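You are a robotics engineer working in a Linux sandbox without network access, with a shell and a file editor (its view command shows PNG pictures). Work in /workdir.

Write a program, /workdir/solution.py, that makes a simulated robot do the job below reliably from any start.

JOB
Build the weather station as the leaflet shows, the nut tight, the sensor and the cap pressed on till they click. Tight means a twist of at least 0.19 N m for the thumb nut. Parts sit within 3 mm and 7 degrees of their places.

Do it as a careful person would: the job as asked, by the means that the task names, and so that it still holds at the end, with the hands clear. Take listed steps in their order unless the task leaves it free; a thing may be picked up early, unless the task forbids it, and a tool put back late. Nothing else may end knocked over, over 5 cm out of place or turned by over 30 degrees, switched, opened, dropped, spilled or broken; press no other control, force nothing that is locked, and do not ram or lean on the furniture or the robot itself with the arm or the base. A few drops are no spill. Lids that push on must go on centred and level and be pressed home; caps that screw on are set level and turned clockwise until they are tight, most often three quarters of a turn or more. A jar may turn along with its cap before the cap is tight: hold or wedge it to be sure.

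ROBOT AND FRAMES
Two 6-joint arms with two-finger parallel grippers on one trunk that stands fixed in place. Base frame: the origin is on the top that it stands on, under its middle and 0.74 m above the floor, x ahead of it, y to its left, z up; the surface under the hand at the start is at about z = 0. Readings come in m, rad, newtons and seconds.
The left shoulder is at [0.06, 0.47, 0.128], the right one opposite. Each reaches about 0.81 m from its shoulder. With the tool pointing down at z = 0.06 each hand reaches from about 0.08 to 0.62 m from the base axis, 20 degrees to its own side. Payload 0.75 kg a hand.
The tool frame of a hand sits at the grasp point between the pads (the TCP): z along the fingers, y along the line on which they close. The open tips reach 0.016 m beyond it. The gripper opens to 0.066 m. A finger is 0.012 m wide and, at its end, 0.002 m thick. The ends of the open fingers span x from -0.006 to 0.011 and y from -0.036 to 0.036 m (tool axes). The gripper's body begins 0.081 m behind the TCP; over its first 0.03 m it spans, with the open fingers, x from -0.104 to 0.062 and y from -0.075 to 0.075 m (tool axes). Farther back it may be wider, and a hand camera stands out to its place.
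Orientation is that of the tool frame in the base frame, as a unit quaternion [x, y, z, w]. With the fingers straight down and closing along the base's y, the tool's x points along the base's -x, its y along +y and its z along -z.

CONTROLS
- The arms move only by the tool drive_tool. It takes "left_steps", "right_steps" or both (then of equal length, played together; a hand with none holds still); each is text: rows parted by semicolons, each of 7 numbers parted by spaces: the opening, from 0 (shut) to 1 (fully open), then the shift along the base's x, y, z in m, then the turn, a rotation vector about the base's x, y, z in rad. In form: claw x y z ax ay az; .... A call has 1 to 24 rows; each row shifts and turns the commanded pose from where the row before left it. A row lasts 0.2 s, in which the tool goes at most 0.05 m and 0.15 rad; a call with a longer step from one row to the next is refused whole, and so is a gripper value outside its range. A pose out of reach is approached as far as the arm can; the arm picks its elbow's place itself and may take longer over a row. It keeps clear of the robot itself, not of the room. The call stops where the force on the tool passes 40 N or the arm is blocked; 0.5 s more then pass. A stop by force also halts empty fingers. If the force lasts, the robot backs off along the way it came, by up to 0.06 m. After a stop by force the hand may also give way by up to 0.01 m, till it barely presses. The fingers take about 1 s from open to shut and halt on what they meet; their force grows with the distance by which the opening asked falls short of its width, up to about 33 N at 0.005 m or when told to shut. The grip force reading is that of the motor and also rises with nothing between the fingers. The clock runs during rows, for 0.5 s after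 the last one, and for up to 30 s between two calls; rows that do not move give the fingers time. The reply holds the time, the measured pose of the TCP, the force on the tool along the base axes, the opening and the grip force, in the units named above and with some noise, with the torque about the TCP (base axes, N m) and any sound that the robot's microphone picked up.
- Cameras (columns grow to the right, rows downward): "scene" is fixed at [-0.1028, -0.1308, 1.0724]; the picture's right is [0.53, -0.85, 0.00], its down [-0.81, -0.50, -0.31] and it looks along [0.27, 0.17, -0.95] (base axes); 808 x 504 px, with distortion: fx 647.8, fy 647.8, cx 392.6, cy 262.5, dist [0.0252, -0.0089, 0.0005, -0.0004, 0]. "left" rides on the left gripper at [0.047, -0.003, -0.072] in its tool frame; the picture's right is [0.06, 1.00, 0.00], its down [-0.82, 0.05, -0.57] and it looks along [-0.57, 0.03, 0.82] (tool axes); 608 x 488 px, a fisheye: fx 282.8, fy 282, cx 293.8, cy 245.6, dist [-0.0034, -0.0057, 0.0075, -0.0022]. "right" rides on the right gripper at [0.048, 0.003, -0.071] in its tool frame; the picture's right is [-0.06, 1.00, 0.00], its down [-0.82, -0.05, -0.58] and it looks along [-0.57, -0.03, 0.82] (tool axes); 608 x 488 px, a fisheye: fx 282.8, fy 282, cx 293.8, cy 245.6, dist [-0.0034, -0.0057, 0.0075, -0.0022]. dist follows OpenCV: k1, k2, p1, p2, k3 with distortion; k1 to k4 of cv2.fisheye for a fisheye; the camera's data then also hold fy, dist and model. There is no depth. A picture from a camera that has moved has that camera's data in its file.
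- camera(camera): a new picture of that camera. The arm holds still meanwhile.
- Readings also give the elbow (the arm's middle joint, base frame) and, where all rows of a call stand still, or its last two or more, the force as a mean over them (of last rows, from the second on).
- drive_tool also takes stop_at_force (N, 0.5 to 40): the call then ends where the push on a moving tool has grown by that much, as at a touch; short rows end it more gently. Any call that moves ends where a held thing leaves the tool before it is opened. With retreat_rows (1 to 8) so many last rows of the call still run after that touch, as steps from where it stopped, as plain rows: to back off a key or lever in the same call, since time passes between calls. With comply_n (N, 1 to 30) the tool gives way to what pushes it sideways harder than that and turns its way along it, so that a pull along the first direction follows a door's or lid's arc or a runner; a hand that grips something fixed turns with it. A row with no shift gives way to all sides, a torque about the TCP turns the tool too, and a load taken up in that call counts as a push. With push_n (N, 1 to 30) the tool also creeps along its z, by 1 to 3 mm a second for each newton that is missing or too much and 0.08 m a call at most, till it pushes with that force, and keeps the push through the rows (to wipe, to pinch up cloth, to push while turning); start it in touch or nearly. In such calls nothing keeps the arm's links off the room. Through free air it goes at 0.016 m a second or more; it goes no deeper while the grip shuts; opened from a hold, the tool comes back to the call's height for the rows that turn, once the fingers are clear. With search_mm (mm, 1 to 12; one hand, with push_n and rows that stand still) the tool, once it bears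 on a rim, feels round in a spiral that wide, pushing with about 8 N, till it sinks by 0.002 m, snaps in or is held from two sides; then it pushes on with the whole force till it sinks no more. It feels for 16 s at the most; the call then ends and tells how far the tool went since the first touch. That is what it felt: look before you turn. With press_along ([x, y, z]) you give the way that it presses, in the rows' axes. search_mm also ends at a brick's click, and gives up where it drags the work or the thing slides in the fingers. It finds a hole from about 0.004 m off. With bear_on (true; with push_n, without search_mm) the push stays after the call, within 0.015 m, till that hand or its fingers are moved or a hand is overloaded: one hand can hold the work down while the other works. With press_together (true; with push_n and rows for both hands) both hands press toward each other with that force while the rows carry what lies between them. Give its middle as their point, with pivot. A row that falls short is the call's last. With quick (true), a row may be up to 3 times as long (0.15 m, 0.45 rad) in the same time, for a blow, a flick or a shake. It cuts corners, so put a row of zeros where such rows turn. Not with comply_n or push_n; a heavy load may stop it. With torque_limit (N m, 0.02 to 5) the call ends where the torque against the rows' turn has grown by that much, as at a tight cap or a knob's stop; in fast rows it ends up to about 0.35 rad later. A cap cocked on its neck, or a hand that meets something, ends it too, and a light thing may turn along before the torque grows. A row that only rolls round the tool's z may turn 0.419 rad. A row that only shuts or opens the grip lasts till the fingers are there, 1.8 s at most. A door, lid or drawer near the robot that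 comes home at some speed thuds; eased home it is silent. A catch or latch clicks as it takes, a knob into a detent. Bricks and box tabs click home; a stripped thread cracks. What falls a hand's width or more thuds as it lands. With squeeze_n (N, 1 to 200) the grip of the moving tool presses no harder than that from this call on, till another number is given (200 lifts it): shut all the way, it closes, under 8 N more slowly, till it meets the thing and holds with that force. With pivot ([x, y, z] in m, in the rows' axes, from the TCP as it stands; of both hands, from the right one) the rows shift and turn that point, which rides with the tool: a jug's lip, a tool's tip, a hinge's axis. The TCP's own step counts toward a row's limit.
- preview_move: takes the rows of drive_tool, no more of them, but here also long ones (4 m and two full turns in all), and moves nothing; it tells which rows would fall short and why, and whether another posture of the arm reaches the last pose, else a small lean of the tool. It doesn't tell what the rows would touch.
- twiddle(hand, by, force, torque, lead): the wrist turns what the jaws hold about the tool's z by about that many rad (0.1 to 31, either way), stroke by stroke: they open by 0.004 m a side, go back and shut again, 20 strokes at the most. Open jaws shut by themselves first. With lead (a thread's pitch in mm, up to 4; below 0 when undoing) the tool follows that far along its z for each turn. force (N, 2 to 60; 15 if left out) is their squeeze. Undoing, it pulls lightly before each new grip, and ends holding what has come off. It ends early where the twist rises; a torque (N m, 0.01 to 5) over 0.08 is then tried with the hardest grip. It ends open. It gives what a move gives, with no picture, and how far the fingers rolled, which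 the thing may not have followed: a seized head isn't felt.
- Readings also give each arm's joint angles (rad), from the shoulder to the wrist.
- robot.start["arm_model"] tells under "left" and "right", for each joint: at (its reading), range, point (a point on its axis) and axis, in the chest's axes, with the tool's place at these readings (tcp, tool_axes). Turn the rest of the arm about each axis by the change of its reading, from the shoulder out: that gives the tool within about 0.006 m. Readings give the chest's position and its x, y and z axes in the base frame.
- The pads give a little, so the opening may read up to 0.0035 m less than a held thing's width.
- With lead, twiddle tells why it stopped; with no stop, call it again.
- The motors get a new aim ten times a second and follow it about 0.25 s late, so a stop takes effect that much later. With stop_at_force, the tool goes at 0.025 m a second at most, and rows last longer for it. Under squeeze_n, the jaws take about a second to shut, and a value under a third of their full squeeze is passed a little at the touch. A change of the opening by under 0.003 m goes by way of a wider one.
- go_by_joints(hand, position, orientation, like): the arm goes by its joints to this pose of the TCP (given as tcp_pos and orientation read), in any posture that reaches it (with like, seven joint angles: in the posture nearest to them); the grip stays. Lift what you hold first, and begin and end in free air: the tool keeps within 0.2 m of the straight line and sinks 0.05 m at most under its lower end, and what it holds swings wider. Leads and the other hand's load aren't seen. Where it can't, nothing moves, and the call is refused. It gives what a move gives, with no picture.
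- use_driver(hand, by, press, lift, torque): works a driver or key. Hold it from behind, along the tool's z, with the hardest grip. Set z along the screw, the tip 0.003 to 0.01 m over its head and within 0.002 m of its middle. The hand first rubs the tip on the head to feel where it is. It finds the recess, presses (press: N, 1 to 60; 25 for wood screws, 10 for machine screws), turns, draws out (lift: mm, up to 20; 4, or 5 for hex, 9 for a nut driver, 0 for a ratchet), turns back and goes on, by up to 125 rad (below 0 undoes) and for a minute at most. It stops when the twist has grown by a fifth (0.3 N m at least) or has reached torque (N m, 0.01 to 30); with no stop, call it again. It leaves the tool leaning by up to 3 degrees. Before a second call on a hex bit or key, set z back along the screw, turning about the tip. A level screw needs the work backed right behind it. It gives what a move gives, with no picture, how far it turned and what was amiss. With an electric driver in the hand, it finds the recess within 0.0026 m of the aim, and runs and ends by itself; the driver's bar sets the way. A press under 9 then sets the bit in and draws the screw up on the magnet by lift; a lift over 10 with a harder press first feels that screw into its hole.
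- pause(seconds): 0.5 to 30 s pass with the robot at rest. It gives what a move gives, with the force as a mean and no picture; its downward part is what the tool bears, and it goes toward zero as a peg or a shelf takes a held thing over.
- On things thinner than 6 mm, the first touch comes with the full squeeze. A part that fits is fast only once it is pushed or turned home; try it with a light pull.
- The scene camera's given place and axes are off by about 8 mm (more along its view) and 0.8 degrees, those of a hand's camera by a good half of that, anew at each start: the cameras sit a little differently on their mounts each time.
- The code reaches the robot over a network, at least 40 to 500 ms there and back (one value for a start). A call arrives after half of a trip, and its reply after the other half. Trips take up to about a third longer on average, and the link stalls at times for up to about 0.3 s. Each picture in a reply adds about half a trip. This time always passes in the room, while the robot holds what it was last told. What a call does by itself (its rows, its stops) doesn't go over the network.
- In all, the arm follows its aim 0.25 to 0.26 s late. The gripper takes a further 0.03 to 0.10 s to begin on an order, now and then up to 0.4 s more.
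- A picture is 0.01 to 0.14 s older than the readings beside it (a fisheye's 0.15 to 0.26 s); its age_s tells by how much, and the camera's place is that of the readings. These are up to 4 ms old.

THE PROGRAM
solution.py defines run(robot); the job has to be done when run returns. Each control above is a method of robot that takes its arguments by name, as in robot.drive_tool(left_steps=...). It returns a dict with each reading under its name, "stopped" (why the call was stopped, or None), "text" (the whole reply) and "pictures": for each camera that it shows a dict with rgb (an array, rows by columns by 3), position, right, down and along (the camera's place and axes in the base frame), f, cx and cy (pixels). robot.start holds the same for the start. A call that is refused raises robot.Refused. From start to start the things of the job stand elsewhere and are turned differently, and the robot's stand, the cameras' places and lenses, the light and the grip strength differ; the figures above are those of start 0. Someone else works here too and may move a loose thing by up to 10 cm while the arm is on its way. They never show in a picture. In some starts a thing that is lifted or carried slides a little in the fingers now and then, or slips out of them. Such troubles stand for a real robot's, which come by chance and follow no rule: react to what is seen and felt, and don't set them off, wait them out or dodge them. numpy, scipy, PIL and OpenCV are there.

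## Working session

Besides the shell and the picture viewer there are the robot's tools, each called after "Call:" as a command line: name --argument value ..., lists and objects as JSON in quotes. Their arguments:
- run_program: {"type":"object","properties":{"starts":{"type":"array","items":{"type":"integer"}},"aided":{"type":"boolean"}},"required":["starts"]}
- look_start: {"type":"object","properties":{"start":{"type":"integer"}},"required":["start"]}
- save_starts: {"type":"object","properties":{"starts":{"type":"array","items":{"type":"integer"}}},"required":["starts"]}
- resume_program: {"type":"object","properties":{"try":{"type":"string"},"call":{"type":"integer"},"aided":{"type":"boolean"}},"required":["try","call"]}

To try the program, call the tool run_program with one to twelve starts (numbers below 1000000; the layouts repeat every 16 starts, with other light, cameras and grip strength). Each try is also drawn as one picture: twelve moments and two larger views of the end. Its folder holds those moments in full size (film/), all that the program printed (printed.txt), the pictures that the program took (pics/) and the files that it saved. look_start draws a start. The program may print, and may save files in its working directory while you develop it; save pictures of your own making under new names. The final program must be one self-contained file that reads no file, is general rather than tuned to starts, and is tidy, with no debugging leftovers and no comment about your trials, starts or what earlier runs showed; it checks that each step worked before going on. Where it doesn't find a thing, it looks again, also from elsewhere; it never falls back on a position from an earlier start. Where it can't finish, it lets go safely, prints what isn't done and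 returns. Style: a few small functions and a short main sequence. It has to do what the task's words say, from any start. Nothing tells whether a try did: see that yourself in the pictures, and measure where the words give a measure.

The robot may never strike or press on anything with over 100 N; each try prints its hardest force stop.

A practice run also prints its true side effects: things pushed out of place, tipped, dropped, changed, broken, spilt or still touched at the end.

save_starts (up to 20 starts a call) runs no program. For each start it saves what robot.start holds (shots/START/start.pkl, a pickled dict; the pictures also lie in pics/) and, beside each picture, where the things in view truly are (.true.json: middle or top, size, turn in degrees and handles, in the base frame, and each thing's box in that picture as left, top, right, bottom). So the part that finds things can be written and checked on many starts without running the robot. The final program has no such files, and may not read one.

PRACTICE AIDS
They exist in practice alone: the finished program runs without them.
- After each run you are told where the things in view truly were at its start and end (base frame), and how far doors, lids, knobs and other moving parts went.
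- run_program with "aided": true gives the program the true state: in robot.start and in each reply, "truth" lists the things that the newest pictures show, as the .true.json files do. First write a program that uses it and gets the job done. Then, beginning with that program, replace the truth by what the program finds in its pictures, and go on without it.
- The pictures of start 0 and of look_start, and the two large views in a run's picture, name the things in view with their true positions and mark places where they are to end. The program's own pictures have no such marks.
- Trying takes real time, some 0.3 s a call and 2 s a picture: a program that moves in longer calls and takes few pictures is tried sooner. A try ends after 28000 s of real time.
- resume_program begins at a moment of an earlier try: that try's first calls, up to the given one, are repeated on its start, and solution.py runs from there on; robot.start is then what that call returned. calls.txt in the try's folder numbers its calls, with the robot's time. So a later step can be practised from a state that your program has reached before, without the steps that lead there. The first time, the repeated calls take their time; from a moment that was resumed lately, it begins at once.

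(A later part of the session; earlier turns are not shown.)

```bash
cd /workdir && cat src/42_find.py src/45_space.py src/50_arm.py
```

```text
# ---------------------------------------------------------------- finding things on the table

CELL = 1.6 * MM
TABLE_GRID = np.stack(np.meshgrid(np.arange(-0.18, 0.74, CELL), np.arange(-0.58, 0.58, CELL), indexing="ij"), axis=-1)
PAINT = {"table": (170, 170, 170), "metal": (165, 165, 165), "white": (222, 217, 217), "grey": (110, 110, 110),
         "black": (40, 40, 40), "hole": (60, 50, 45), "green": (75, 150, 95), "yellow": (205, 170, 80),
         "blue": (70, 120, 205), "red": (195, 65, 65), "orange": (230, 145, 70), "wood": (220, 200, 165)}
HUES = np.float32([[0.33, 0.33, 0.33], [1.6, -1.6, 0], [0.6, 0.6, -1.2]])
UPRIGHT, ON_FACE, ON_SIDE, UPSIDE_DOWN = (turn(np.array(v) * DEG) for v in ([0, 0, 0], [90, 0, 0], [0, 90, 0], [180, 0, 0]))


def rests(axes, yaws=(0,)):
    return [turn(yaw * DEG * Z) @ axes for yaw in yaws]


ALL_ROUND = range(0, 360, 30)
RESTS = {"board": rests(UPRIGHT, range(-108, -71, 3)),
         "foot": rests(UPRIGHT, range(0, 360, 20)),
         "louvre": rests(UPRIGHT),
         "roof": rests(UPRIGHT),
         "hub": rests(UPRIGHT, range(0, 120, 20)),
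         "cup": rests(turn(-10.5 * DEG * Y) @ ON_FACE, range(0, 360, 12)),
         "bearing": rests(UPRIGHT),
         "nut": rests(UPRIGHT),
         "cap": rests(UPRIGHT) + rests(ON_FACE, ALL_ROUND),
         "sensor": rests(UPRIGHT, range(0, 180, 30)) + rests(ON_FACE, ALL_ROUND)}
PARTS = {"foot": 1, "louvre": 4, "roof": 1, "hub": 1, "cup": 3, "bearing": 1, "nut": 1, "cap": 1, "sensor": 1}
TALL = ("post", "stand", "leaflet")
BOARD_TOP = 11 * MM


def in_hues(image):
    return cv2.GaussianBlur((np.float32(image) - np.float32(PAINT["table"])) @ HUES.T, (0, 0), 0.7)


def table_maps(views, things):
    """The table seen from above, made of the three best views of each place: their median, and the darkest, without glints."""
    layers = np.full((3, *TABLE_GRID.shape[:2], 3), PAINT["table"], np.uint8)
    worths, size = np.zeros(layers.shape[:3], np.float32), TABLE_GRID.shape[1::-1]
    coarse = cv2.resize(TABLE_GRID, (size[0] // 5, size[1] // 5))
    coarse = np.dstack([coarse, 13 * MM + BOARD_TOP * on_board(coarse, things, 12 * MM)])
    for view in views:
        pixels, ways = cv2.resize(np.float32(view.pixels(coarse)), size), view.camera[:3, 3] - coarse
        seen = sample(view.open_area([thing for thing in things if thing.kind in TALL], 4), pixels)
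        worth, colours = cv2.resize(np.float32(ways[..., 2] / length(ways) ** 1.5), size) * seen, sample(view.rgb, pixels)
        ground = np.median(colours[worth >= 0.5 * worth.max()][::9], axis=0)
        colours = cv2.transform(colours, np.diag(PAINT["table"] / np.maximum(ground, 30)))
        cells = np.nonzero(worth > worths.min(axis=0))
        slot = worths[:, *cells].argmin(axis=0)
        layers[slot, *cells], worths[slot, *cells] = colours[cells], worth[cells]
    best = np.take_along_axis(layers, worths.argmax(axis=0)[None, ..., None], axis=0)
    layers = np.float32(np.sort(np.where((worths > 0.6 * worths.max(axis=0))[..., None], layers, best), axis=0))
    wood = on_board(TABLE_GRID, things)
    if wood.any():
        layers[:, wood] *= PAINT["table"] / np.median(layers[1, wood], axis=0)
    return [in_hues(layers[1]), in_hues(layers[0])]


def on_board(points, things, margin=0.0):
    result = np.zeros(points.shape[:-1], bool)
    for board in of_kind(things, "board"):
        result |= np.all(abs((points[..., :2] - board.pose[:2, 3]) @ board.pose[:2, :2]) < np.array([0.12, 0.075]) + margin, axis=-1)
    return result


def of_kind(things, *kinds):
    return [thing for thing in things if thing.kind in kinds]


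def top_view(body):
    """How the body looks in the table's map, and the cell of its origin in that picture."""
    corners = body.corners()[:, :2] / CELL
    rim = 4 + 0.04 * body.radius / CELL
    low, high = np.floor(corners.min(axis=0) - rim).astype(int), np.ceil(corners.max(axis=0) + rim).astype(int)
    image = np.full((*(high - low) * 4, 3), PAINT["table"], np.uint8)
    for solid in sorted(body.shape, key=lambda solid: apply(body.pose, solid.corners)[:, 2].max()):
        points = (apply(body.pose, solid.corners)[:, :2] / CELL - low) * 4 + 1.5
        cv2.fillConvexPoly(image, cv2.convexHull(points[:, ::-1].round().astype(np.int32)), PAINT[solid.colour])
    return in_hues(cv2.resize(image, None, fx=0.25, fy=0.25, interpolation=cv2.INTER_AREA)), -low


def likely_poses(chart, kind, count):
    """Poses at which the map looks like a thing of this kind, each with its score."""
    for axes in RESTS[kind]:
        template, origin = top_view(Body(kind, pose(axes=axes)))
        size, evened = template.shape[1::-1], 0.3 if kind == "board" else 0.9
        template -= evened * template.mean(axis=(0, 1))
        mean, square = (cv2.blur(image, size, anchor=(0, 0)) for image in (chart, chart * chart))
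        power, chart_power = np.mean(template ** 2) * 3, (square - evened * (2 - evened) * mean * mean) @ np.ones(3, np.float32)
        score = cv2.matchTemplate(chart, template, cv2.TM_CCORR) / np.prod(size)
        score /= np.sqrt(power * (chart_power + 0.25 * power))[:len(score), :score.shape[1]]
        for _ in range(count):
            _, best, _, cell = cv2.minMaxLoc(score)
            cv2.circle(score, cell, min(size) // 2, 0, -1)
            yield best, pose([*TABLE_GRID[tuple(origin + cell[::-1])], 0], axes)


def best_views(views, body, things, count):
    middle = body.middle()
    clear = [view for view in views if view.shows(view.pixels(middle), 12) and not hidden(view, middle[None], view.hands + things)[0]]
    return sorted(clear, key=lambda view: length(view.camera[:3, 3] - middle) - 0.5 * view.camera[2, 3])[:count]


def resting(kind, frame, things):
    """A thing of this kind at this place, set down on the table or the board."""
    body = Body(kind, frame)
    return Body(kind, shifted(frame, (BOARD_TOP * on_board(body.middle(), things) - body.corners()[:, 2].min()) * Z))


def clashes(body, things):
    return any(length((thing.middle() - body.middle())[:2]) < 0.7 * max(thing.shape[0].radius, body.shape[0].radius)
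               for thing in things if thing.kind == body.kind or thing.kind not in TALL + ("board",))


def find(views, charts, kind, count, things):
    """Up to count more things of this kind: the likeliest places in the maps are tried till outlines fit."""
    peaks = sorted((peak for chart in charts for peak in likely_poses(chart, kind, PARTS.get(kind, 1) + 3)), key=lambda peak: -peak[0])
    found, tried = [], []
    for score, frame in peaks:
        body = resting(kind, frame, things)
        if len(found) < count and len(tried) < 30 and not clashes(body, things + found):
            near = [thing for thing in things if length(thing.middle() - body.middle()) < 0.15]
            flat = kind in ("board", "foot")
            fit(best_views(views, body, near, 8 if flat else 5), {body: spread(6, 5, 0.5 if flat else 12, 15)}, near,
                reach=(14 if kind == "board" else 7) * MM, play=0.3 * MM)
            tried.append(body)
            body.score, body.rank = score, len(tried)
            if body.match > 0.75:
                found.append(body)
    for body in sorted(tried, key=lambda body: -body.match):
        if len(found) < count and body.match > 0.55 and not clashes(body, things + found):
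            found.append(body)
    return found


def find_leaflet(points):
    """The leaflet is the sloping plane that most points over the table lie on."""
    points = points[(abs(points[:, 2] - 0.16) < 0.12) & (length(points[:, :2] - [0.45, 0]) < 0.5)]
    normals = np.array([turn(yaw * DEG * Z) @ turn(-LEAFLET_LEAN * X) @ -Y for yaw in range(-180, 180, 2)])
    counts = np.array([np.histogram(points @ normal, 100, (-1, 1))[0] for normal in normals])
    best, depth = np.unravel_index(counts.argmax(), counts.shape)
    guess = np.array([*-normals[best, :2], 0.02 * depth - 0.99]) / normals[best, 2]
    slopes, lying = plane_through(points, np.geomspace(0.04, 0.005, 6), guess)
    axes = turn((bearing_of(slopes) - np.pi / 2) * Z)
    middle = np.quantile(points[lying] @ axes[:, 0], [0.002, 0.998]).mean()
    return Body("leaflet", pose(axes @ [middle, -slopes[2] / length(slopes[:2]), 0], axes))


# ---------------------------------------------------------------- free space

ROOMY = 25 * MM
PALM = np.array([[52, 0, -80, 16], [32, 0, -87, 13], [-12, 0, -118, 33], [-52, 0, -126, 17], [0, 0, -158, 43], [0, 0, -200, 43],
                 *[[x, y, -94, 20] for x in (-11, 7) for y in (-28, 0, 28)],
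                 *[[x, y, -88, 22] for x in (-11, 7) for y in (-61, 61)],
                 *[[x, y, z, 19] for x, z in ((-77, -120), (-97, -111)) for y in (-10, 10)]]) * MM
FINGER = np.array([[0.3, 1.8, 13, 2.4], [6.5, 1.8, 13, 2.4], [-1.5, 4, 5, 4.3], [6.7, 4, 5, 4.3], [-4.5, 7, -7, 6.5], [7.7, 7, -7, 6.5],
                   [-8, 11, -22, 9.5], [9, 11, -22, 9.5], [-13, 17, -44, 15], [10, 17, -44, 15], [-2, 17, -66, 19]]) * MM


def hand_balls(gap):
    """Balls (x, y, z, radius) that fill the hand, in the tool's axes."""
    finger = FINGER + [0, gap / 2, 0, 0]
    return np.vstack([finger, finger * [1, -1, 1, 1], PALM])


def placed(frame, balls):
    return np.column_stack([apply(frame, balls[:, :3]), balls[:, 3]])


def rod(start, end, radii):
    return np.column_stack([np.linspace(start, end, len(radii)), np.array(radii) * MM])


def link_balls(hand, q):
    root, _, elbow, wrist, _, _ = chain(hand, q)[1]
    return np.vstack([rod(root, elbow, [75, 55, 45, 45, 50, 60]), rod(elbow, wrist, [60, 58, 50, 35, 35, 42, 45, 45])[1:-1]])


def ball_gap(first, second):
    return (cdist(first[:, :3], second[:, :3]) - first[:, 3:] - second[:, 3]).min(initial=ROOMY)


def body_gaps(balls, bodies):
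    """The distance of each ball from the table and the bodies, up to ROOMY."""
    gaps = np.minimum(ROOMY, balls[:, 2] - balls[:, 3])
    apart = cdist([body.pose[:3, 3] for body in bodies], balls[:, :3]) - balls[:, 3]
    for body, distances in zip(bodies, apart):
        near = distances < body.radius + ROOMY
        if near.any():
            local = (balls[near, :3] - body.pose[:3, 3]) @ body.pose[:3, :3]
            least = np.min([solid.distance(local) for solid in body.shape if solid.bulky], axis=0)
            gaps[near] = np.minimum(gaps[near], least - balls[near, 3])
    return gaps


def between(start, end, stride=0.05):
    return np.linspace(start, end, int(length((end - start) * [1, 1, 0.8, 0.5, 0.5, 0.3]) / stride) + 2)[1:]


def find_way(room, start, end):
    """Joint angles to pass on a way from start to end; room(q) tells how much room the arm has at q."""
    ends = [(q, room(q)) for q in (start, end)]

    def free(way, wanted):
        return all(room(q) > min(wanted, *(have + 0.04 * length(q - at) - 3 * MM for at, have in ends)) for q in way)

    if free(between(start, end), 0.9 * ROOMY):
        return [end]
    dice, trees = np.random.default_rng(0), ([[start]], [[end]])
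    for boldness in np.linspace(0, 1, 200):
        via = start + (end - start) * np.clip(dice.uniform(-0.3, 1.3), 0, 1)
        via = np.clip(via + dice.normal([0, -0.6, -0.2, 0, 0, 0], [1, 0.7, 1, 1, 1, 1]) * (0.25 + 0.6 * boldness), *JOINT_RANGE)
        wanted, reached = (0.9 - 0.5 * boldness) * ROOMY, []
        for tree in trees if free([via], wanted) else ():
            nearest = sorted(tree, key=lambda way: length(way[-1] - via) + 0.5 * len(way))[:2]
            way = next((way for way in nearest if free(between(way[-1], via), wanted)), None)
            if way:
                tree.append(way + [via])
                reached.append(way)
        if len(reached) == 2:
            return reached[0][1:] + [via] + reached[1][::-1]
    return None


# ---------------------------------------------------------------- driving an arm

OPEN = 66 * MM
STILL = np.zeros(6)


def pointing(yaw, tilt=0.0, roll=0.0):
    """The axes of a tool that points down, then leans by tilt toward the heading yaw."""
    return turn(yaw * Z) @ turn((np.pi - tilt) * Y) @ turn(roll * Z)


class Arm:
    """One arm. Its joints sag and stick, so it keeps count of its command and aims beyond its goals."""
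    SAG = np.array([0, 2.75, 2.35, 10, 5, 0]) * 1e-3
    STICK = np.array([2.0, 2.8, 6.8, 2.3, 3.0, 2.0]) * 1e-3
    STICK_UNDER_WEIGHT = np.array([0, 1.55, 0, 0, 0, 0]) * 1e-3
    SOFTNESS = np.array([7, 7.0, 6.0, 22, 12, 15]) * 1e-3

    def __init__(self, robot, hand, things):
        self.robot, self.hand, self.things = robot, hand, things
        self.model = ArmModel(hand)
        self.other = self.held = self.grip = None
        self.opening = OPEN
        self.note(robot.start)
        self.aim = self.felt_aim
        self.stated_mount = inverse(chain(hand, self.q)[0]) @ stated_camera(robot.start["pictures"][hand])

    def note(self, reply):
        read = pose(reply[f"{self.hand}_tcp_pos"], Rotation.from_quat(reply[f"{self.hand}_orientation"]).as_matrix())
        self.stand_at(joints_for(self.hand, read))
        self.gap, self.force = reply[f"{self.hand}_finger_gap"], np.array(reply[f"{self.hand}_wrist_force"])
        _, points, axes = chain(self.hand, self.q)
        torques = np.cross(axes, points[3] - points) @ self.force + axes @ reply[f"{self.hand}_ft_torque"]
        self.felt_aim = chain(self.hand, self.beyond(self.q, 0) - self.SOFTNESS * torques)[0]

    def stand_at(self, q):
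        self.q, self.tool = q, self.model.tool(q)
        if self.held:
            self.held.pose = self.tool @ self.grip

    def beyond(self, q, senses):
        """The joint angles to ask for so that joints turning in these senses come to rest at q."""
        weight = weight_torques(*chain(self.hand, q))
        return q - self.SAG * weight + senses * (self.STICK + self.STICK_UNDER_WEIGHT * abs(weight))

    def call(self, control, **arguments):
        reply = getattr(self.robot, control)(**arguments)
        self.note(reply)
        self.other.note(reply)
        return reply

    def drive(self, steps, **options):
        """Plays these rows. Options let the robot change its command, which is then read from the force."""
        rows = [" ".join(f"{value:.6f}" for value in (self.opening / OPEN, *step)) for step in steps]
        self.aim = functools.reduce(stepped, steps, self.aim)
        for first in range(0, len(rows), 24):
            reply = self.call("drive_tool", **{f"{self.hand}_steps": ";".join(rows[first:first + 24])}, **options)
            if reply["stopped"] or options:
                self.aim = self.felt_aim
            if reply["stopped"] and not options:
                raise Trouble(f"the {self.hand} arm was stopped: {reply['stopped']}")
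        return reply

    def open_to(self, opening):
        self.opening = min(opening, OPEN)
        self.drive([STILL, STILL])

    def follow(self, way, pace=45 * MM):
        """Passes these joint angles, then slackens the command so that the joints do not creep on."""
        senses = np.tanh(np.diff([self.q, *way], axis=0) / 0.002)
        aims, steps = [joints_for(self.hand, self.aim), *map(self.beyond, way, senses)], []
        for start, end in zip(aims, aims[1:]):
            for count in itertools.count(2):
                tools = [chain(self.hand, q)[0] for q in np.linspace(start, end, count)]
                part = np.array([step_between(a, b) for a, b in zip(tools, tools[1:])])
                if length(part[:, :3]).max() < pace and length(part[:, 3:]).max() < 3 * pace:
                    steps += list(part)
                    break
        slacken = step_between(tools[-1], chain(self.hand, self.beyond(way[-1], 0))[0])
        return self.drive(steps + [STILL, STILL, slacken])

    def slide(self, *tools, pace=10 * MM):
        """Goes to these poses in straight lines."""
        way = []
        for start, end in zip((self.tool, *tools), tools):
            step = step_between(start, end)
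            shares = np.linspace(0, 1, int(length(step[:3]) / (16 * MM)) + 2)[1:]
            way += [self.model.joints(stepped(start, share * step)) for share in shares]
        if abs(np.diff([self.q, *way], axis=0)).max() > 0.8:
            raise Trouble(f"the {self.hand} arm cannot follow a straight line there")
        return self.follow(way, pace)

    def settle(self, tool, across, up, point=np.zeros(3)):
        """Corrects till this point of the tool is where the pose puts it, with as few of the coarse joints as will do."""
        allowed = np.array([across, across, up, *[1.2 * DEG] * 3])
        for _ in range(8):
            miss = step_between(self.tool @ pose(point), tool @ pose(point)) / allowed
            say("settle", (miss * allowed)[:3] / MM, (miss * allowed)[3:] / DEG)  #dev
            if max(length(miss[:2]), *abs(miss[2:])) < 1:
                break
            _, points, axes = chain(self.hand, self.q)
            slopes = np.hstack([np.cross(axes, apply(self.tool, point) - points), axes]) / allowed
            for coarse in ((0, 0, 0), (0, 0, 1), (1, 0, 0), (0, 1, 0), (0, 1, 1), (1, 1, 1)):
                change = np.linalg.lstsq(slopes.T * [*coarse, 1, 1, 1], miss)[0]
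                if length(miss - change @ slopes) < 0.7:
                    break
            goal = self.q + change
            self.follow([goal])
            short = (goal - self.q) * [*coarse, 1, 1, 1]
            say("   used", coarse, change * 1000, short * 1000)  #dev
            if length((short @ slopes * allowed)[:3]) > 10 * MM:
                break
            self.aim = chain(self.hand, self.beyond(goal - short + np.clip(short / 2, -0.002, 0.002), 0))[0]

    def balls(self, q=None, gap=None):
        """The balls that fill the hand with what it holds, and those of the links."""
        q = self.q if q is None else q
        balls = hand_balls(self.gap if gap is None else gap)
        if self.held:
            balls = np.vstack([balls, placed(self.grip, self.held.balls())])
        return placed(self.model.tool(q), balls), link_balls(self.hand, q)

    def room(self, q, others=np.zeros((0, 4))):
        """How far the arm is at these joint angles from the things, itself and the other balls."""
        hand, links = self.balls(q)
        whole = np.vstack([hand, links[3:]])
        return min(body_gaps(whole, [thing for thing in self.things if thing is not self.held]).min(),
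                   ball_gap(hand, links[:8]), ball_gap(whole, others))

    def strain(self, tool, gap, bodies):
        """How awkward a pose is among these bodies: 0 with room all round, infinite if it cannot be taken."""
        if slack(joints_for(self.hand, tool)) < -0.2:
            return np.inf
        q = self.model.joints(tool, 2)
        if slack(q) < 0:
            return np.inf
        hand, links = placed(tool, hand_balls(gap)), link_balls(self.hand, q)
        whole = np.vstack([hand, links[3:]])
        gaps, far = body_gaps(whole, bodies), np.minimum(abs((whole[:, :3] - tool[:3, 3]) @ tool[:3, 2] - 13 * MM), 0.1)
        if np.any(gaps < 0.06 * far - 1.5 * MM) or ball_gap(hand, links[:8]) < 5 * MM:
            return np.inf
        return np.sum(np.maximum(1 - gaps / (3 * MM + 0.2 * far), 0) ** 2) + 2 * max(1 - slack(q) / 0.35, 0) ** 2

    def way_to(self, q, others):
        return find_way(lambda at: self.room(at, others), self.q, q)

    def travel(self, tool):
        """Goes to this pose by a free way; the other arm steps aside if it has to."""
        q = self.model.joints(tool)
        others = np.vstack(self.other.balls())
        way = self.way_to(q, others) if ball_gap(np.vstack(self.balls(q)), others) > 10 * MM else None
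        if way is None and not self.other.held:
            self.other.withdraw()
            way = self.way_to(q, np.vstack(self.other.balls()))
        if way is None or slack(q) < -0.1:
            raise Trouble(f"the {self.hand} arm finds no free way")
        self.follow(way)

    def withdraw(self):
        """Goes back to the arm's own side."""
        way = self.way_to(self.model.joints(survey_pose(self.hand, *REST)), np.vstack(self.other.balls()))
        if way is None:
            raise Trouble(f"the {self.hand} arm finds no way back")
        self.follow(way)

    def sweep(self, tools):
        """The balls that fill the arm at these poses."""
        return np.vstack([balls for tool in tools for balls in self.balls(self.model.joints(tool), OPEN)])

    def claim(self, tools):
        """Has the other arm keep clear of these poses."""
        if ball_gap(self.sweep(tools), np.vstack(self.other.balls())) < 15 * MM:
            self.other.withdraw()

    def look(self):
        picture = self.robot.camera(camera=self.hand)["pictures"][self.hand]
        self.stand_at(joints_for(self.hand, stated_camera(picture) @ inverse(self.stated_mount)))
        view = View(picture, self.model, self.q, self.gap)
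        view.hands.append(fingers(self.other.tool, self.other.gap))
        view.n = self.robot.n  #dev
        return view


def stated_camera(picture):
    axes = Rotation.from_matrix(np.transpose([picture["right"], picture["down"], picture["along"]]))
    return pose(picture["position"], axes.as_matrix())


def slack(q):
    """How far the joints are from the ends of their ranges."""
    return min((q - JOINT_RANGE[0]).min(), (JOINT_RANGE[1] - q).min())
```

```bash
cd /workdir && cat src/55_look.py src/60_grasp.py src/70_build.py src/dev.py src/e6.py
```

```text
# ---------------------------------------------------------------- looking

# Poses of the left tool: x, y, z, then yaw, tilt and roll in degrees. The right tool takes their mirror images.
REST = (0.27, 0.38, 0.24, 10, 0, 0)
SURVEY = [(0.30, 0.30, 0.25, 0, 0, 0), (0.30, 0.44, 0.22, -15, -10, 0), (0.30, 0.42, 0.13, 55, 35, 0),
          (0.22, 0.31, 0.22, 135, -15, 0), (0.07, 0.22, 0.23, 120, -20, 0), (-0.02, 0.20, 0.24, 130, 5, 0),
          (0.10, 0.21, 0.24, 20, 10, 0), (0.19, 0.15, 0.25, 60, -25, 0), (0.27, 0.05, 0.25, 20, 25, 0),
          (0.33, 0.19, 0.26, 10, -22, 0), (0.30, 0.14, 0.29, 35, 70, 75), (0.29, 0.15, 0.29, 75, 65, -70),
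          (0.27, 0.15, 0.25, 115, 20, 0), (0.30, 0.24, 0.24, -50, 15, 0), (0.22, 0.29, 0.15, 20, 30, 0)]


def survey_pose(hand, x, y, z, yaw, tilt, roll):
    return pose([x, y * SIDE[hand], z], pointing(-SIDE[hand] * yaw * DEG, tilt * DEG, SIDE[hand] * roll * DEG))


def look_all_round(arms):
    views = []
    for arm in sorted(arms, key=lambda arm: -abs(arm.tool[1, 3])):
        arm.withdraw()
    for arm in arms:
        for row in SURVEY:
            if arm.room(arm.model.joints(survey_pose(arm.hand, *row))) > 10 * MM:
                arm.travel(survey_pose(arm.hand, *row))
                views.append(arm.look())
    return views


def survey(arms):
    """Calibrates the arms and finds all that is on the table."""
    things, models = arms[0].things, [arm.model for arm in arms]
    things.append(Body("unseen", pose()))
    views = look_all_round(arms)
    matches = match_views(views)
    if calibrate(models, views, matches) > 0.002:
        raise Trouble("the cameras could not be calibrated")
    level(models, views, landmarks(views, matches))
    things[-1] = find_leaflet(landmarks(views, matches))
    things += find(views, table_maps(views, things), "board", 1, things)
    charts = table_maps(views, things)
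    for kind in PARTS:
        things += find(views, charts, kind, PARTS[kind], things)
    for arm in arms:
        arm.tool = arm.model.tool(arm.q)


def viewpoint(point, azimuth, elevation, distance, squint):
    """The tool's pose whose camera sees the point from this direction, by squint off the line of the fingers."""
    axes = pointing(azimuth + np.pi, np.pi / 2 - elevation - squint)
    eye = point + distance * (np.cos(elevation) * heading(azimuth) + np.sin(elevation) * Z)
    return pose(eye - axes @ CAMERA_MOUNT["left"][:3, 3], axes)


def eye_of(tool):
    return apply(tool, CAMERA_MOUNT["left"][:3, 3])


def in_sight(eye, points, balls, bodies):
    """The share of the points that neither the balls nor the bodies hide from the eye."""
    lines = points[:, None] + unit(eye - points)[:, None] * np.arange(5, 130, 4)[:, None] * MM
    probes = np.column_stack([lines.reshape(-1, 3), np.zeros(lines[..., 0].size)])
    gaps = np.minimum((cdist(probes[:, :3], balls[:, :3]) - balls[:, 3]).min(axis=1), body_gaps(probes, bodies))
    return np.mean(gaps.reshape(len(points), -1).min(axis=1) > 0)


def watch(worker, points, tools, elevation):
    """Takes the idle arm to where it sees the points across the worker's own view, clear of the worker's coming poses."""
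    arm, middle = worker.other, points.mean(axis=0)
    sweep, hand = worker.sweep([worker.tool, *tools]), placed(tools[0], hand_balls(worker.gap))
    bodies = [thing for thing in arm.things if thing is not worker.held]
    own = unit(eye_of(tools[0]) - middle)

    def flaw(tool):
        line = eye_of(tool) - middle
        return (2 * (unit(line) @ own) ** 2 + 2 * (np.arcsin(unit(line)[2]) - elevation) ** 2 + 6 * abs(length(line) - 0.14)
                + 0.25 * (tool is not arm.tool) + 9 * (angle_between(-unit(line), (tool @ CAMERA_MOUNT[arm.hand])[:3, 2]) > 0.6))

    choices = [viewpoint(middle, azimuth * DEG, elevation + rise * DEG, distance, squint * DEG) for azimuth in range(0, 360, 15)
               for rise in (-10, 0, 15) for distance in (0.14, 0.17, 0.21, 0.27) for squint in (5, 25, 45)]
    best, least = None, np.inf
    for tool in sorted([arm.tool] + choices, key=flaw):
        if flaw(tool) < least and slack(joints_for(arm.hand, tool)) > 0.05 and arm.room(arm.model.joints(tool, 2), sweep) > 18 * MM:
            blocked = 1 - in_sight(eye_of(tool), points, np.vstack([hand, placed(tool, hand_balls(arm.gap)[:2 * len(FINGER)])]), bodies)
            best, least = min((best, least), (tool, flaw(tool) + 3 * blocked), key=lambda choice: choice[1])
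    say("watch", least, best is arm.tool)  #dev
    if best is None:
        raise Trouble("there is no place to watch from")
    if best is not arm.tool:
        arm.travel(best)


# ---------------------------------------------------------------- taking and carrying

PAD = np.array([3.4, 0, 11]) * MM
Plan = collections.namedtuple("Plan", "cost arm grip goal")


def side_grips(low, tilts, yaw=0, pad=PAD):
    """Tool poses in a part's axes whose fingertips come down to this height, each with its cost, by tilt."""
    grips = []
    for tilt, cost in tilts.items():
        axes = pointing(yaw * DEG, tilt * DEG)
        height = low + 4.2 * np.cos(tilt * DEG) + 5 * abs(np.sin(tilt * DEG))
        grips.append((cost, pose(height * MM * Z - axes @ pad, axes)))
    return grips


def cup_grips():
    """Tool poses that pinch a cup's arm from above and below, from either side."""
    grips = []
    for side, slant, roll in itertools.product((90, -90), (-20, -10, 0, 10, 20), (90, -90)):
        axes = pointing((side + slant) * DEG, 90 * DEG, roll * DEG)
        grips.append(((slant / 20) ** 2 + 1.5 * (axes[0, 0] > 0), pose(16.5 * MM * X - axes @ (PAD - 1.5 * MM * Z), axes)))
    return grips


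def spins(stride):
    return [turned(angle * DEG * Z) for angle in range(0, 360, stride)]


GRIPS = {"sensor": side_grips(8, {40: 0, 50: 0.1, 60: 0.4}, 90) + side_grips(7, {50: 1, 60: 1}, 90, PAD + 3 * MM * Z),
         "louvre": side_grips(1.2, {35: 0, 20: 0.3, 0: 0.8}),
         "roof": side_grips(1.2, {35: 0.1, 20: 0, 0: 0.5}),
         "nut": side_grips(5.5, {0: 0}, pad=PAD * [0.1, 0, 1]),
         "bearing": side_grips(1.2, {30: 0.5, 15: 0, 0: 0.2}),
         "hub": side_grips(7, {35: 0.2, 20: 0, 0: 0.3}),
         "cap": side_grips(10, {50: 1, 35: 0.3, 15: 0, 0: 0.2, 90: 2}),
         "foot": side_grips(150, {0: 0, 20: 0.1, 40: 0.3, 60: 0.6}),
         "cup": cup_grips()}
WIDTH = {"sensor": 14, "louvre": 56, "roof": 56, "nut": 25.4, "bearing": 21.6, "hub": 52, "cap": 13.4, "foot": 5.8, "cup": 4.2}
ALIKE = collections.defaultdict(lambda: spins(15), sensor=spins(180), cup=spins(360))


def gap_for(kind):
    return min(WIDTH[kind] * MM + 14 * MM, OPEN)


def backed(tool, distance):
    return shifted(tool, -distance * tool[:3, 2])


def raised(frame, height):
    return shifted(frame, height * Z)


def without(things, *bodies):
    return [thing for thing in things if thing not in bodies]


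def plan_move(arms, part, goals, rise):
    """The least awkward way to take the part and bring it down by rise onto one of the goals, or None."""
    bodies, gap, best = without(arms[0].things, part), gap_for(part.kind), Plan(np.inf, None, None, None)

    def easiest(arm, frames, grip, height):
        strains = [arm.strain(frame @ grip, gap, bodies) for frame in frames]
        strains = [s + arm.strain(raised(frame @ grip, height), gap, bodies) if s < best.cost else s for s, frame in zip(strains, frames)]
        return min(strains), frames[np.argmin(strains)]

    for (cost, grip), arm in itertools.product(sorted(GRIPS[part.kind], key=lambda entry: entry[0]), arms):
        taking, start = easiest(arm, [part.pose @ spin for spin in ALIKE[part.kind]], grip, 50 * MM)
        if cost + taking < best.cost:
            putting, goal = easiest(arm, goals, grip, rise)
            spin = inverse(part.pose) @ start
            best = min(best, Plan(cost + taking + putting, arm, spin @ grip, goal @ inverse(spin)), key=lambda plan: plan.cost)
    return best if best.arm else None


def like(frame, model, kind):
    """The frame, spun about its z to face as the model does if a thing of this kind is round."""
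    if len(ALIKE[kind]) < 3:
        return frame
    return frame @ turned(bearing_of(frame[:3, :3].T @ model[:3, 0]) * Z)


def take(part, plan):
    """Looks at the part from close by, grips it and lifts it."""
    arm, tool = plan.arm, part.pose @ plan.grip
    arm.opening = gap_for(part.kind)
    arm.claim([tool, raised(tool, 50 * MM)])
    arm.travel(backed(tool, 50 * MM))
    fit([arm.look()], {part: spread(3, 0.7, 2, 6)}, without(arm.things, part), reach=6 * MM)
    if part.match < 0.4:
        arm.things.remove(part)
        raise Trouble(f"the {part.kind} is no longer where it was")
    tool = part.pose @ plan.grip
    arm.slide(backed(tool, 25 * MM))
    arm.slide(backed(tool, 3 * MM))
    arm.settle(tool, PAD, MM, 0.7 * MM)
    arm.open_to(0)
    say("gap", arm.gap / MM, WIDTH[part.kind])  #dev
    if not -5 < arm.gap / MM - WIDTH[part.kind] < 2:
        raise Trouble(f"the fingers missed the {part.kind}")
    arm.held, arm.grip = part, inverse(arm.tool) @ part.pose
    arm.grip[:3, 3] -= apply(arm.grip @ plan.grip, PAD)[1] * Y
    arm.slide(raised(arm.tool, 50 * MM))


def let_go(arm):
    """Opens the fingers and draws the hand back."""
    part, arm.held = arm.held, None
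    arm.open_to(gap_for(part.kind))
    arm.slide(backed(arm.tool, 45 * MM))


def measure(arm, base):
    """Fits the held part and what it goes onto in the pictures of both hands."""
    part, views = arm.held, [arm.other.look(), arm.look()]
    others = without(arm.things, part, base)
    fit(views, {part: spread(2, 2, 5, 5), base: spread(3, 1, 0.6, 4)}, others, reach=5 * MM)
    arm.grip = inverse(arm.tool) @ part.pose
    if min(part.match, base.match) < 0.4:
        raise Trouble(f"the {part.kind} or the {base.kind} is not where it should be")


def tool_for(arm, goal):
    """The tool's pose that puts the held part at the goal."""
    return like(goal, arm.held.pose, arm.held.kind) @ inverse(arm.grip)


# ---------------------------------------------------------------- building

MAST_TOP = 172 * MM
SLOT = pose(np.array([0, -18.9, 19.5]) * MM)


def loose(arms, kind):
    parts = of_kind(arms[0].things, kind)
    if not parts:
        raise Trouble(f"no {kind} is in view")
    return parts


def bring(arms, kind, base, seats, rise, nose=np.zeros(3), elevation=20 * DEG):
    """Takes a part of this kind and holds it, measured and lined up, by rise over one of these seats on the base."""
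    goals = [base.pose @ seat @ spin for seat in seats for spin in ALIKE[kind]]
    plans = [(plan, part) for part in loose(arms, kind) if (plan := plan_move(arms, part, goals, rise + 15 * MM))]
    if not plans:
        raise Trouble(f"no hand can bring the {kind} to its place")
    plan, part = min(plans, key=lambda entry: entry[0].cost)
    arm, seat = plan.arm, inverse(base.pose) @ plan.goal
    say("plan", kind, arm.hand, plan.cost, np.arccos(-plan.grip[2, 2]) / DEG, arm.model.joints(part.pose @ plan.grip), arm.model.joints(plan.goal @ plan.grip))  #dev
    take(part, plan)
    tools = [raised(plan.goal @ plan.grip, height) for height in (rise + 15 * MM, rise / 2, 0)]
    arm.travel(tools[0])
    mouth = apply(raised(plan.goal, rise), nose)
    watch(arm, np.array([mouth - 2 * MM * Z, mouth + 12 * MM * Z]), tools + [backed(tools[-1], 45 * MM)], elevation)
    measure(arm, base)
    arm.slide(tool_for(arm, base.pose @ raised(seat, rise + 3 * MM)))
    measure(arm, base)
    arm.settle(tool_for(arm, base.pose @ raised(seat, rise)), apply(arm.grip, nose), 0.5 * MM, 1.5 * MM)
    return arm, seat


def check_seated(arm, part, base, seat):
    """Makes sure in both hands' pictures that the part sits in its seat; it then belongs to the base."""
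    part.pose = like(base.pose @ seat, part.pose, part.kind)
    fit([arm.other.look(), arm.look()], {part: spread(2, 4, 5, 5), base: spread(3, 1, 0.6, 4)}, without(arm.things, part, base), reach=6 * MM)
    miss = inverse(base.pose @ seat) @ part.pose
    say("seated", part.kind, miss[:3, 3] / MM, angle_between(miss[:3, 2], Z) / DEG)  #dev
    if part.match < 0.4 or length(miss[:3, 3]) > 4 * MM:
        raise Trouble(f"the {part.kind} does not sit in its place")
    base.take_on(part, seat)
    arm.things.remove(part)


def mount_sensor(arms, foot):
    arm, seat = bring(arms, "sensor", foot, [SLOT], 8.5 * MM, elevation=35 * DEG)
    part = arm.held
    measure(arm, foot)
    arm.drive([STILL] * 4, push_n=18, search_mm=3, press_along=[0, 0, -1])
    measure(arm, foot)
    let_go(arm)
    check_seated(arm, part, foot, seat)


def thread_on(arms, foot, kind, height):
    arm, seat = bring(arms, kind, foot, [pose(height * Z)], MAST_TOP + 4 * MM - height)
    for stop in np.linspace(MAST_TOP - 6 * MM - height, 0, int((MAST_TOP - height) / (14 * MM)) + 1):
        goal = tool_for(arm, foot.pose @ raised(seat, stop))
        arm.slide(goal, pace=5 * MM)
        lag = apply(inverse(foot.pose @ raised(seat, stop)), arm.held.pose[:3, 3])
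        say("lower", (height + stop) / MM, lag / MM, arm.force)  #dev
        if lag[2] > 7 * MM:
            break
    return arm, seat


def stack(arms, foot, kind, height):
    arm, seat = thread_on(arms, foot, kind, height)
    part = arm.held
    measure(arm, foot)
    let_go(arm)
    check_seated(arm, part, foot, seat)


import pickle, time, os, sys, traceback, json
from PIL import Image
np.set_printoptions(precision=2,suppress=True,linewidth=200)
class Log:
    me=None
    def __init__(s,robot,n=0):
        s._r=robot; s.start=robot.start; s.Refused=robot.Refused; s.n=n; s.t=0; s.f=open('log.pkl','wb'); s.out=open('dev.txt','w'); s._put('start',{},robot.start); Log.me=s; os.makedirs('fits',exist_ok=True)
    def _put(s,name,kw,r):
        d={k:v for k,v in r.items() if k!='pictures'}; d['pics']=list(r.get('pictures',())); s.t=r.get('time_s',s.t)
        pickle.dump((s.n,name,kw,d),s.f); s.f.flush()
        extra=[l for l in r.get('text','').split('\n') if l and not l.startswith(('left_','right_','chest','time_s','left joints allow','right joints allow'))]
        if name not in('camera','start') and extra: say('TEXT',name,{k:v for k,v in kw.items() if 'steps' not in k},' / '.join(extra)[:600])
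    def __getattr__(s,name):
        def call(**kw):
            r=getattr(s._r,name)(**kw); s.n+=1; s._put(name,kw,r); return r
        return call
def say(*a):
    if Log.me: print(Log.me.n,*['%.2f'%v if isinstance(v,float) else v for v in a],file=Log.me.out,flush=True)
def _draw(v,bodies,others,out=300):
    O=[[v.pixels(o[1]) for o in visible_outline(v,b,list(bodies)+list(others))] for b in bodies]
    P=v.pixels(bodies[0].corners()); c=(P.max(0)+P.min(0))/2; half=min(250,max(40,(P.max(0)-P.min(0)).max()/2*1.3+15)); k=out/2/half
    im=cv2.warpAffine(v.rgb,np.array([[-k,0,out/2+k*c[0]],[0,-k,out/2+k*c[1]]]),(out,out),flags=cv2.INTER_CUBIC); im=(255*(im/255.)**.8).astype(np.uint8)
    for o,col in zip(O,[(255,0,255),(0,255,255),(255,255,0)]*3):
        for p in (c-np.vstack(o+[np.zeros((0,2))]))*k+out/2: cv2.circle(im,tuple(int(round(a)) for a in p),1 if k>2.5 else 0,col,-1)
    cv2.putText(im,f"{v.n} {v.model.hand[0]} "+' '.join('%s %d'%(b.kind[:3],b.match*100) for b in bodies),(3,14),0,.45,(255,255,0)); return im
_fit=fit
def fit(views,spreads,others=(),**kw):
    before=[b.pose for b in spreads]; _fit(views,spreads,others,**kw); who=sys._getframe(1).f_code.co_name
    if Log.me and views and who not in('find','refit_tries'):
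        B=list(spreads); rel=inverse(B[-1].pose)@B[0].pose
        say('fit',who,*[f'{b.kind} {b.match:.2f}/{b.seen:.0f} d{(step_between(p,b.pose)*[1e3,1e3,1e3,57.3,57.3,57.3]).round(1)}' for b,p in zip(B,before)],*(['rel',(rel[:3,3]*1e3).round(1),(rel[:2,2]/DEG).round(1),round(bearing_of(rel[:,0])/DEG)] if len(B)>1 else []))
        Image.fromarray(np.hstack([_draw(v,B,others) for v in views[-2:]])).save(f'fits/{Log.me.n:04d}.jpg',quality=88)
        with open('fits.pkl','ab') as f: pickle.dump((Log.me.n,who,[v.n for v in views],[(b.kind,p,b.pose) for b,p in zip(B,before)]),f)
def make_arms(robot):
    things=[Body('post',pose())]+[Body('stand',pose(shoulder(h)*[1,1,0])) for h in SIDE]
    L,R=arms=[Arm(robot,h,things) for h in SIDE]; L.other,R.other=R,L; return arms
def save(arms,step):
    th=arms[0].things
    pickle.dump(dict(step=step,n=Log.me.n,errors=[a.model.errors for a in arms],opening=[a.opening for a in arms],held=[(th.index(a.held),a.grip) if a.held else None for a in arms],
        things=[(b.kind,b.pose,[(s.colour,s.corners,s.traced) for s in b.shape[len(SHAPES[b.kind]):]]) for b in th]),open(f'state_{step}.pkl','wb')); say('SAVE',step,'t=%.0f cpu=%.0f'%(Log.me.t,time.process_time()))
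def restore(robot):
    """the saved state whose call matches robot.start, if any"""
    if robot.start.get('time_s',0)<5: return make_arms(Log(robot)),None
    import glob
    for f in sorted(glob.glob('/workdir/runs/*/state_*.pkl'),reverse=True):
        if f.split('runs/')[1] in RESUME or RESUME=='any':
            S=pickle.load(open(f,'rb')); g=open(os.path.dirname(f)+'/log.pkl','rb'); last=None
            while True:
                l=pickle.load(g); last=l[3] if 'left_tcp_pos' in l[3] else last
                if l[0]>=S['n']: break
            if abs(l[3].get('time_s',last['time_s'])-robot.start['time_s'])<8: break
    else: raise SystemExit('no state')
    if 'left_tcp_pos' not in robot.start: robot.start=last
    arms=make_arms(Log(robot,S['n'])); say('resumed',f); th=arms[0].things
    th[:]=[Body(k,p,SHAPES[k]+[Solid(c,P/MM,t) for c,P,t in e]) for k,p,e in S['things']]
    for a,e,o,h in zip(arms,S['errors'],S['opening'],S['held']):
        a.model.errors=e; a.opening=o
        if h: a.held,a.grip=th[h[0]],h[1]
        a.note(robot.start)
    return arms,S['step']
RESUME=[]
def run(robot):
    arms,step=restore(robot)
    if step is None: survey(arms); save(arms,0)
    say(' '.join('%s %d'%(b.kind,b.match*100) for b in arms[0].things[4:]))
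    foot=of_kind(arms[0].things,'foot')[0]
    steps=[(mount_sensor,)]+[(stack,'louvre',(47.5+16*k)*MM) for k in range(2)]
    for k,(f,*a) in enumerate(steps):
        try: f(arms,foot,*a); save(arms,k+1)
        except Trouble as e:
            say('TROUBLE',e); print(k,e)
            for arm in arms:
                if arm.held: let_go(arm)
            if k: break
```

```bash
cd /workdir; cat mock.py off.py fs.py ed.py
```

```text
"""kinematic mock: perfect vision; runs the planner logic on the surveyed layouts"""
import sys,os,pickle,time,numpy as np,traceback
from scipy.spatial.transform import Rotation as Rot
G={}; exec(compile(open('/workdir/solution.py').read(),'solution.py','exec'),G)
class Fake:
    class Refused(Exception): pass
    def __init__(s): s.start=pickle.load(open('/workdir/shots/0/start.pkl','rb')); s.r=dict(s.start,stopped=None,text=''); s.rows=0
    def drive_tool(s,**kw):
        for h in ('left','right'):
            rows=kw[h+'_steps'].split(';') if h+'_steps' in kw else []; assert len(rows)<=24; s.rows+=len(rows)
            for row in rows:
                v=np.array(row.split(),float); assert 0<=v[0]<=1 and np.linalg.norm(v[1:4])<=.05 and np.linalg.norm(v[4:])<=.15,row
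                s.r[h+'_tcp_pos']=s.r[h+'_tcp_pos']+v[1:4]; s.r[h+'_orientation']=(Rot.from_rotvec(v[4:])*Rot.from_quat(s.r[h+'_orientation'])).as_quat(); s.r[h+'_finger_gap']=max(v[0]*.066,s.width)
        return dict(s.r,text='sound: a click' if 'push_n' in kw else '')
    def camera(s,camera): return {'pictures':s.start['pictures']}
    def __getattr__(s,n): return lambda **kw: dict(s.r)
def fit(views,spreads,*a,**k):
    for b in spreads: b.match=1; b.seen=300
take=G['take']
def take2(part,plan,*a,**k): R.width=G['WIDTH'][part.kind]*.001-.002; return take(part,plan,*a,**k)
def survey(arms):
    run=f'/workdir/runs/00{7 if S<24 else 8}_start{S}/'; E=pickle.load(open(run+'lev.pkl','rb'))
    for a in arms: a.model.errors=E[a.hand]; a.note(R.r)
    arms[0].things+=[G['Body'](k,p) for k,p in pickle.load(open(run+'things.pkl','rb'))]
    for a in arms[::-1]: a.withdraw()
G.update(fit=fit,survey=survey,take=take2)
for S in map(int,sys.argv[1:]):
    os.makedirs(f'/tmp/sm/{S}',exist_ok=True); os.chdir(f'/tmp/sm/{S}'); R=Fake(); R.width=0; t=time.time(); print('--',S,end=' ')
    G['run'](R); print('calls',G['Log'].me.n,'rows',R.rows,'cpu %.0f'%(time.time()-t))
from tools import *
import sys,time,os
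for f in sorted(glob.glob('src/[0-8][0-9]_*.py')): exec(compile(open(f).read(),f,'exec'))
def rq(r,h): return joints_for(h,pose(r[h+'_tcp_pos'],Rot.from_quat(r[h+'_orientation']).as_matrix()))
def cq(c,h): return joints_for(h,pose(c['position'],Rot.from_matrix(np.stack([c['right'],c['down'],c['along']],1)).as_matrix())@inverse(CAMERA_MOUNT[h]))
def getviews(run,M,cam=False):
    out=[]
    for h,f,r,n in shots(run):
        c=load(f); v=View(c,M[h],cq(c,h) if cam else rq(r,h),r[h+'_finger_gap']); v.n=n; v.file=f; out.append(v)
    return out
def truth(s):
    T={}
    for c in ('scene','left','right'):
        for t in json.load(open(f'shots/{s%16}/pics/000_{c}.true.json'))['things']: T[(t['name'],tuple(t['centre']))]=t
    return list(T.values())
def draw(v,bodies,others=(),half=None,out=400,centre=None,label=''):
    O=[v.pixels(o[1]) for b in bodies for o in visible_outline(v,b,list(bodies)+list(others))]
    P=np.vstack(O) if O else v.pixels(bodies[0].pose[None,:3,3])
    c=((P.max(0)+P.min(0))/2) if centre is None else v.pixels(np.array([centre]))[0]; half=half or max(20,(P.max(0)-P.min(0)).max()/2*1.15+4); k=out/2/half
    im=cv2.warpAffine(v.rgb,np.array([[-k,0,out/2+k*c[0]],[0,-k,out/2+k*c[1]]]),(out,out),flags=cv2.INTER_CUBIC)
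    im=(255*(im/255.)**.8).astype(np.uint8)
    for p in (c-P)*k+out/2: cv2.circle(im,tuple(int(round(a)) for a in p),1,(255,0,255),-1)
    cv2.putText(im,f"{getattr(v,'n','')} {label}",(3,14),0,.45,(255,255,0)); return im
def surveyrun(s): return f'runs/00{7 if s<24 else 8}_start{s}'
def surveyed(s,name='cal'):
    M={h:ArmModel(h) for h in SIDE}
    for h,e in pickle.load(open(surveyrun(s)+f'/{name}.pkl','rb')).items(): M[h].errors=e
    return M,getviews(surveyrun(s),M)
def dimrows(v,b,alts,reach,others=()):
    """rows of slopes for each alternative shape (0.05 mm steps) and body step, and weighted misses"""
    rows=[];rhs=[];n=len(alts)
    for solid,P,O,A,px in visible_outline(v,b,[b]+list(others)):
        miss,sharp=find_edges(v,solid.colour,P,O,A,px,reach); k=b.shape.index(solid)
        C=apply(b.pose,solid.corners); Hs=(C@O.T); wgt=np.exp((Hs-Hs.max(0))/2e-6)/(length(C[:,None]-P)+1e-6); wgt/=wgt.sum(0)
        J=np.zeros((len(P),n+6))
        for j in range(n): J[:,j]=(((apply(b.pose,alts[j][k].corners)-C)@O.T)*wgt).sum(0)/.05/px
        J[:,n:]=np.hstack([O,np.cross(P-b.pose[:3,3],O)])/px[:,None]
        w=np.sqrt(np.clip((sharp-2)/10,0,1))/(1+(miss/(reach/2.5))**2); rows.append(J*w[:,None]); rhs.append(miss*w)
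    return (np.vstack(rows),np.hstack(rhs)) if rows else (np.zeros((0,n+6)),np.zeros(0))
KIND={'mast foot':'foot','louvre dish':'louvre','roof dish':'roof','ball bearing':'bearing','rotor hub':'hub','wind cup':'cup','humidity sensor':'sensor','thumb nut':'nut','mast cap':'cap','parts board':'board','leaflet':'leaflet'}
CEN={'foot':[0,0,86],'louvre':[0,0,8],'roof':[0,0,8],'bearing':[0,0,3.5],'hub':[0,0,10.5],'cup':[27,-4,0],'sensor':[0,0,10],'nut':[0,0,7],'cap':[0,0,12],'board':[0,0,13.5],'leaflet':[0,96.5,133]}
def centre(b): return apply(b.pose,np.array(CEN[b.kind])*MM)
def vs_truth(b,T):
    t=min((t for t in T if KIND[t['name']]==b.kind),key=lambda t:length(centre(b)-t['centre'])); return (centre(b)-t['centre'])*1000,t
def chartrgb(c): return (c@np.linalg.inv(HUES).T+170).clip(0,255).astype(np.uint8)
def crop(v,p,half=.045,out=220):
    k=out/2/(half*v.focal/length(v.camera[:3,3]-p)); c=v.pixels(p)
    return cv2.warpAffine(v.rgb,np.array([[-k,0,out/2+k*c[0]],[0,-k,out/2+k*c[1]]]),(out,out),flags=cv2.INTER_CUBIC)
def chartcrop(chart,p,out=220,n=30):
    i,j=((p[:2]-TABLE_GRID[0,0,:2])/CELL).astype(int); return cv2.resize(chartrgb(chart)[i-n:i+n,j-n:j+n][::-1,::-1],(out,out),interpolation=cv2.INTER_CUBIC)
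"""contact sheet of fit overlays: fs.py run:n,n-m ..."""
from tools import *
import sys
ims=[]
for a in sys.argv[1:]:
    r,ns=a.split(':'); d=sorted(glob.glob(f'runs/*{r}'))[-1]; R=[[int(v) for v in n.split('-')] for n in ns.split(',')]
    for f in sorted(glob.glob(d+'/fits/*.jpg')):
        if any(x[0]<=int(f[-8:-4])<=x[-1] for x in R):
            im=np.array(Image.open(f)); ims+=[im[:,k:k+300] for k in range(0,im.shape[1],300)]
sheet(ims,min(4,len(ims)),'v/a.png')
import glob
def rep(a,b,n=1):
    hit=[f for f in sorted(glob.glob('/workdir/src/[0-9][0-9]_*.py'))+['/workdir/src/dev.py'] if a in open(f).read()]
    assert len(hit)==1,(hit,a[:70]); s=open(hit[0]).read(); assert n==0 or s.count(a)==n,(s.count(a),a[:70]); open(hit[0],'w').write(s.replace(a,b))
def block(start,end,new):
    hit=[f for f in sorted(glob.glob('/workdir/src/[0-9][0-9]_*.py')) if start in open(f).read()]
    assert len(hit)==1,(hit,start); s=open(hit[0]).read(); a=s.index(start); b=s.index(end,a+1) if end else len(s); open(hit[0],'w').write(s[:a]+new+s[b:])
```

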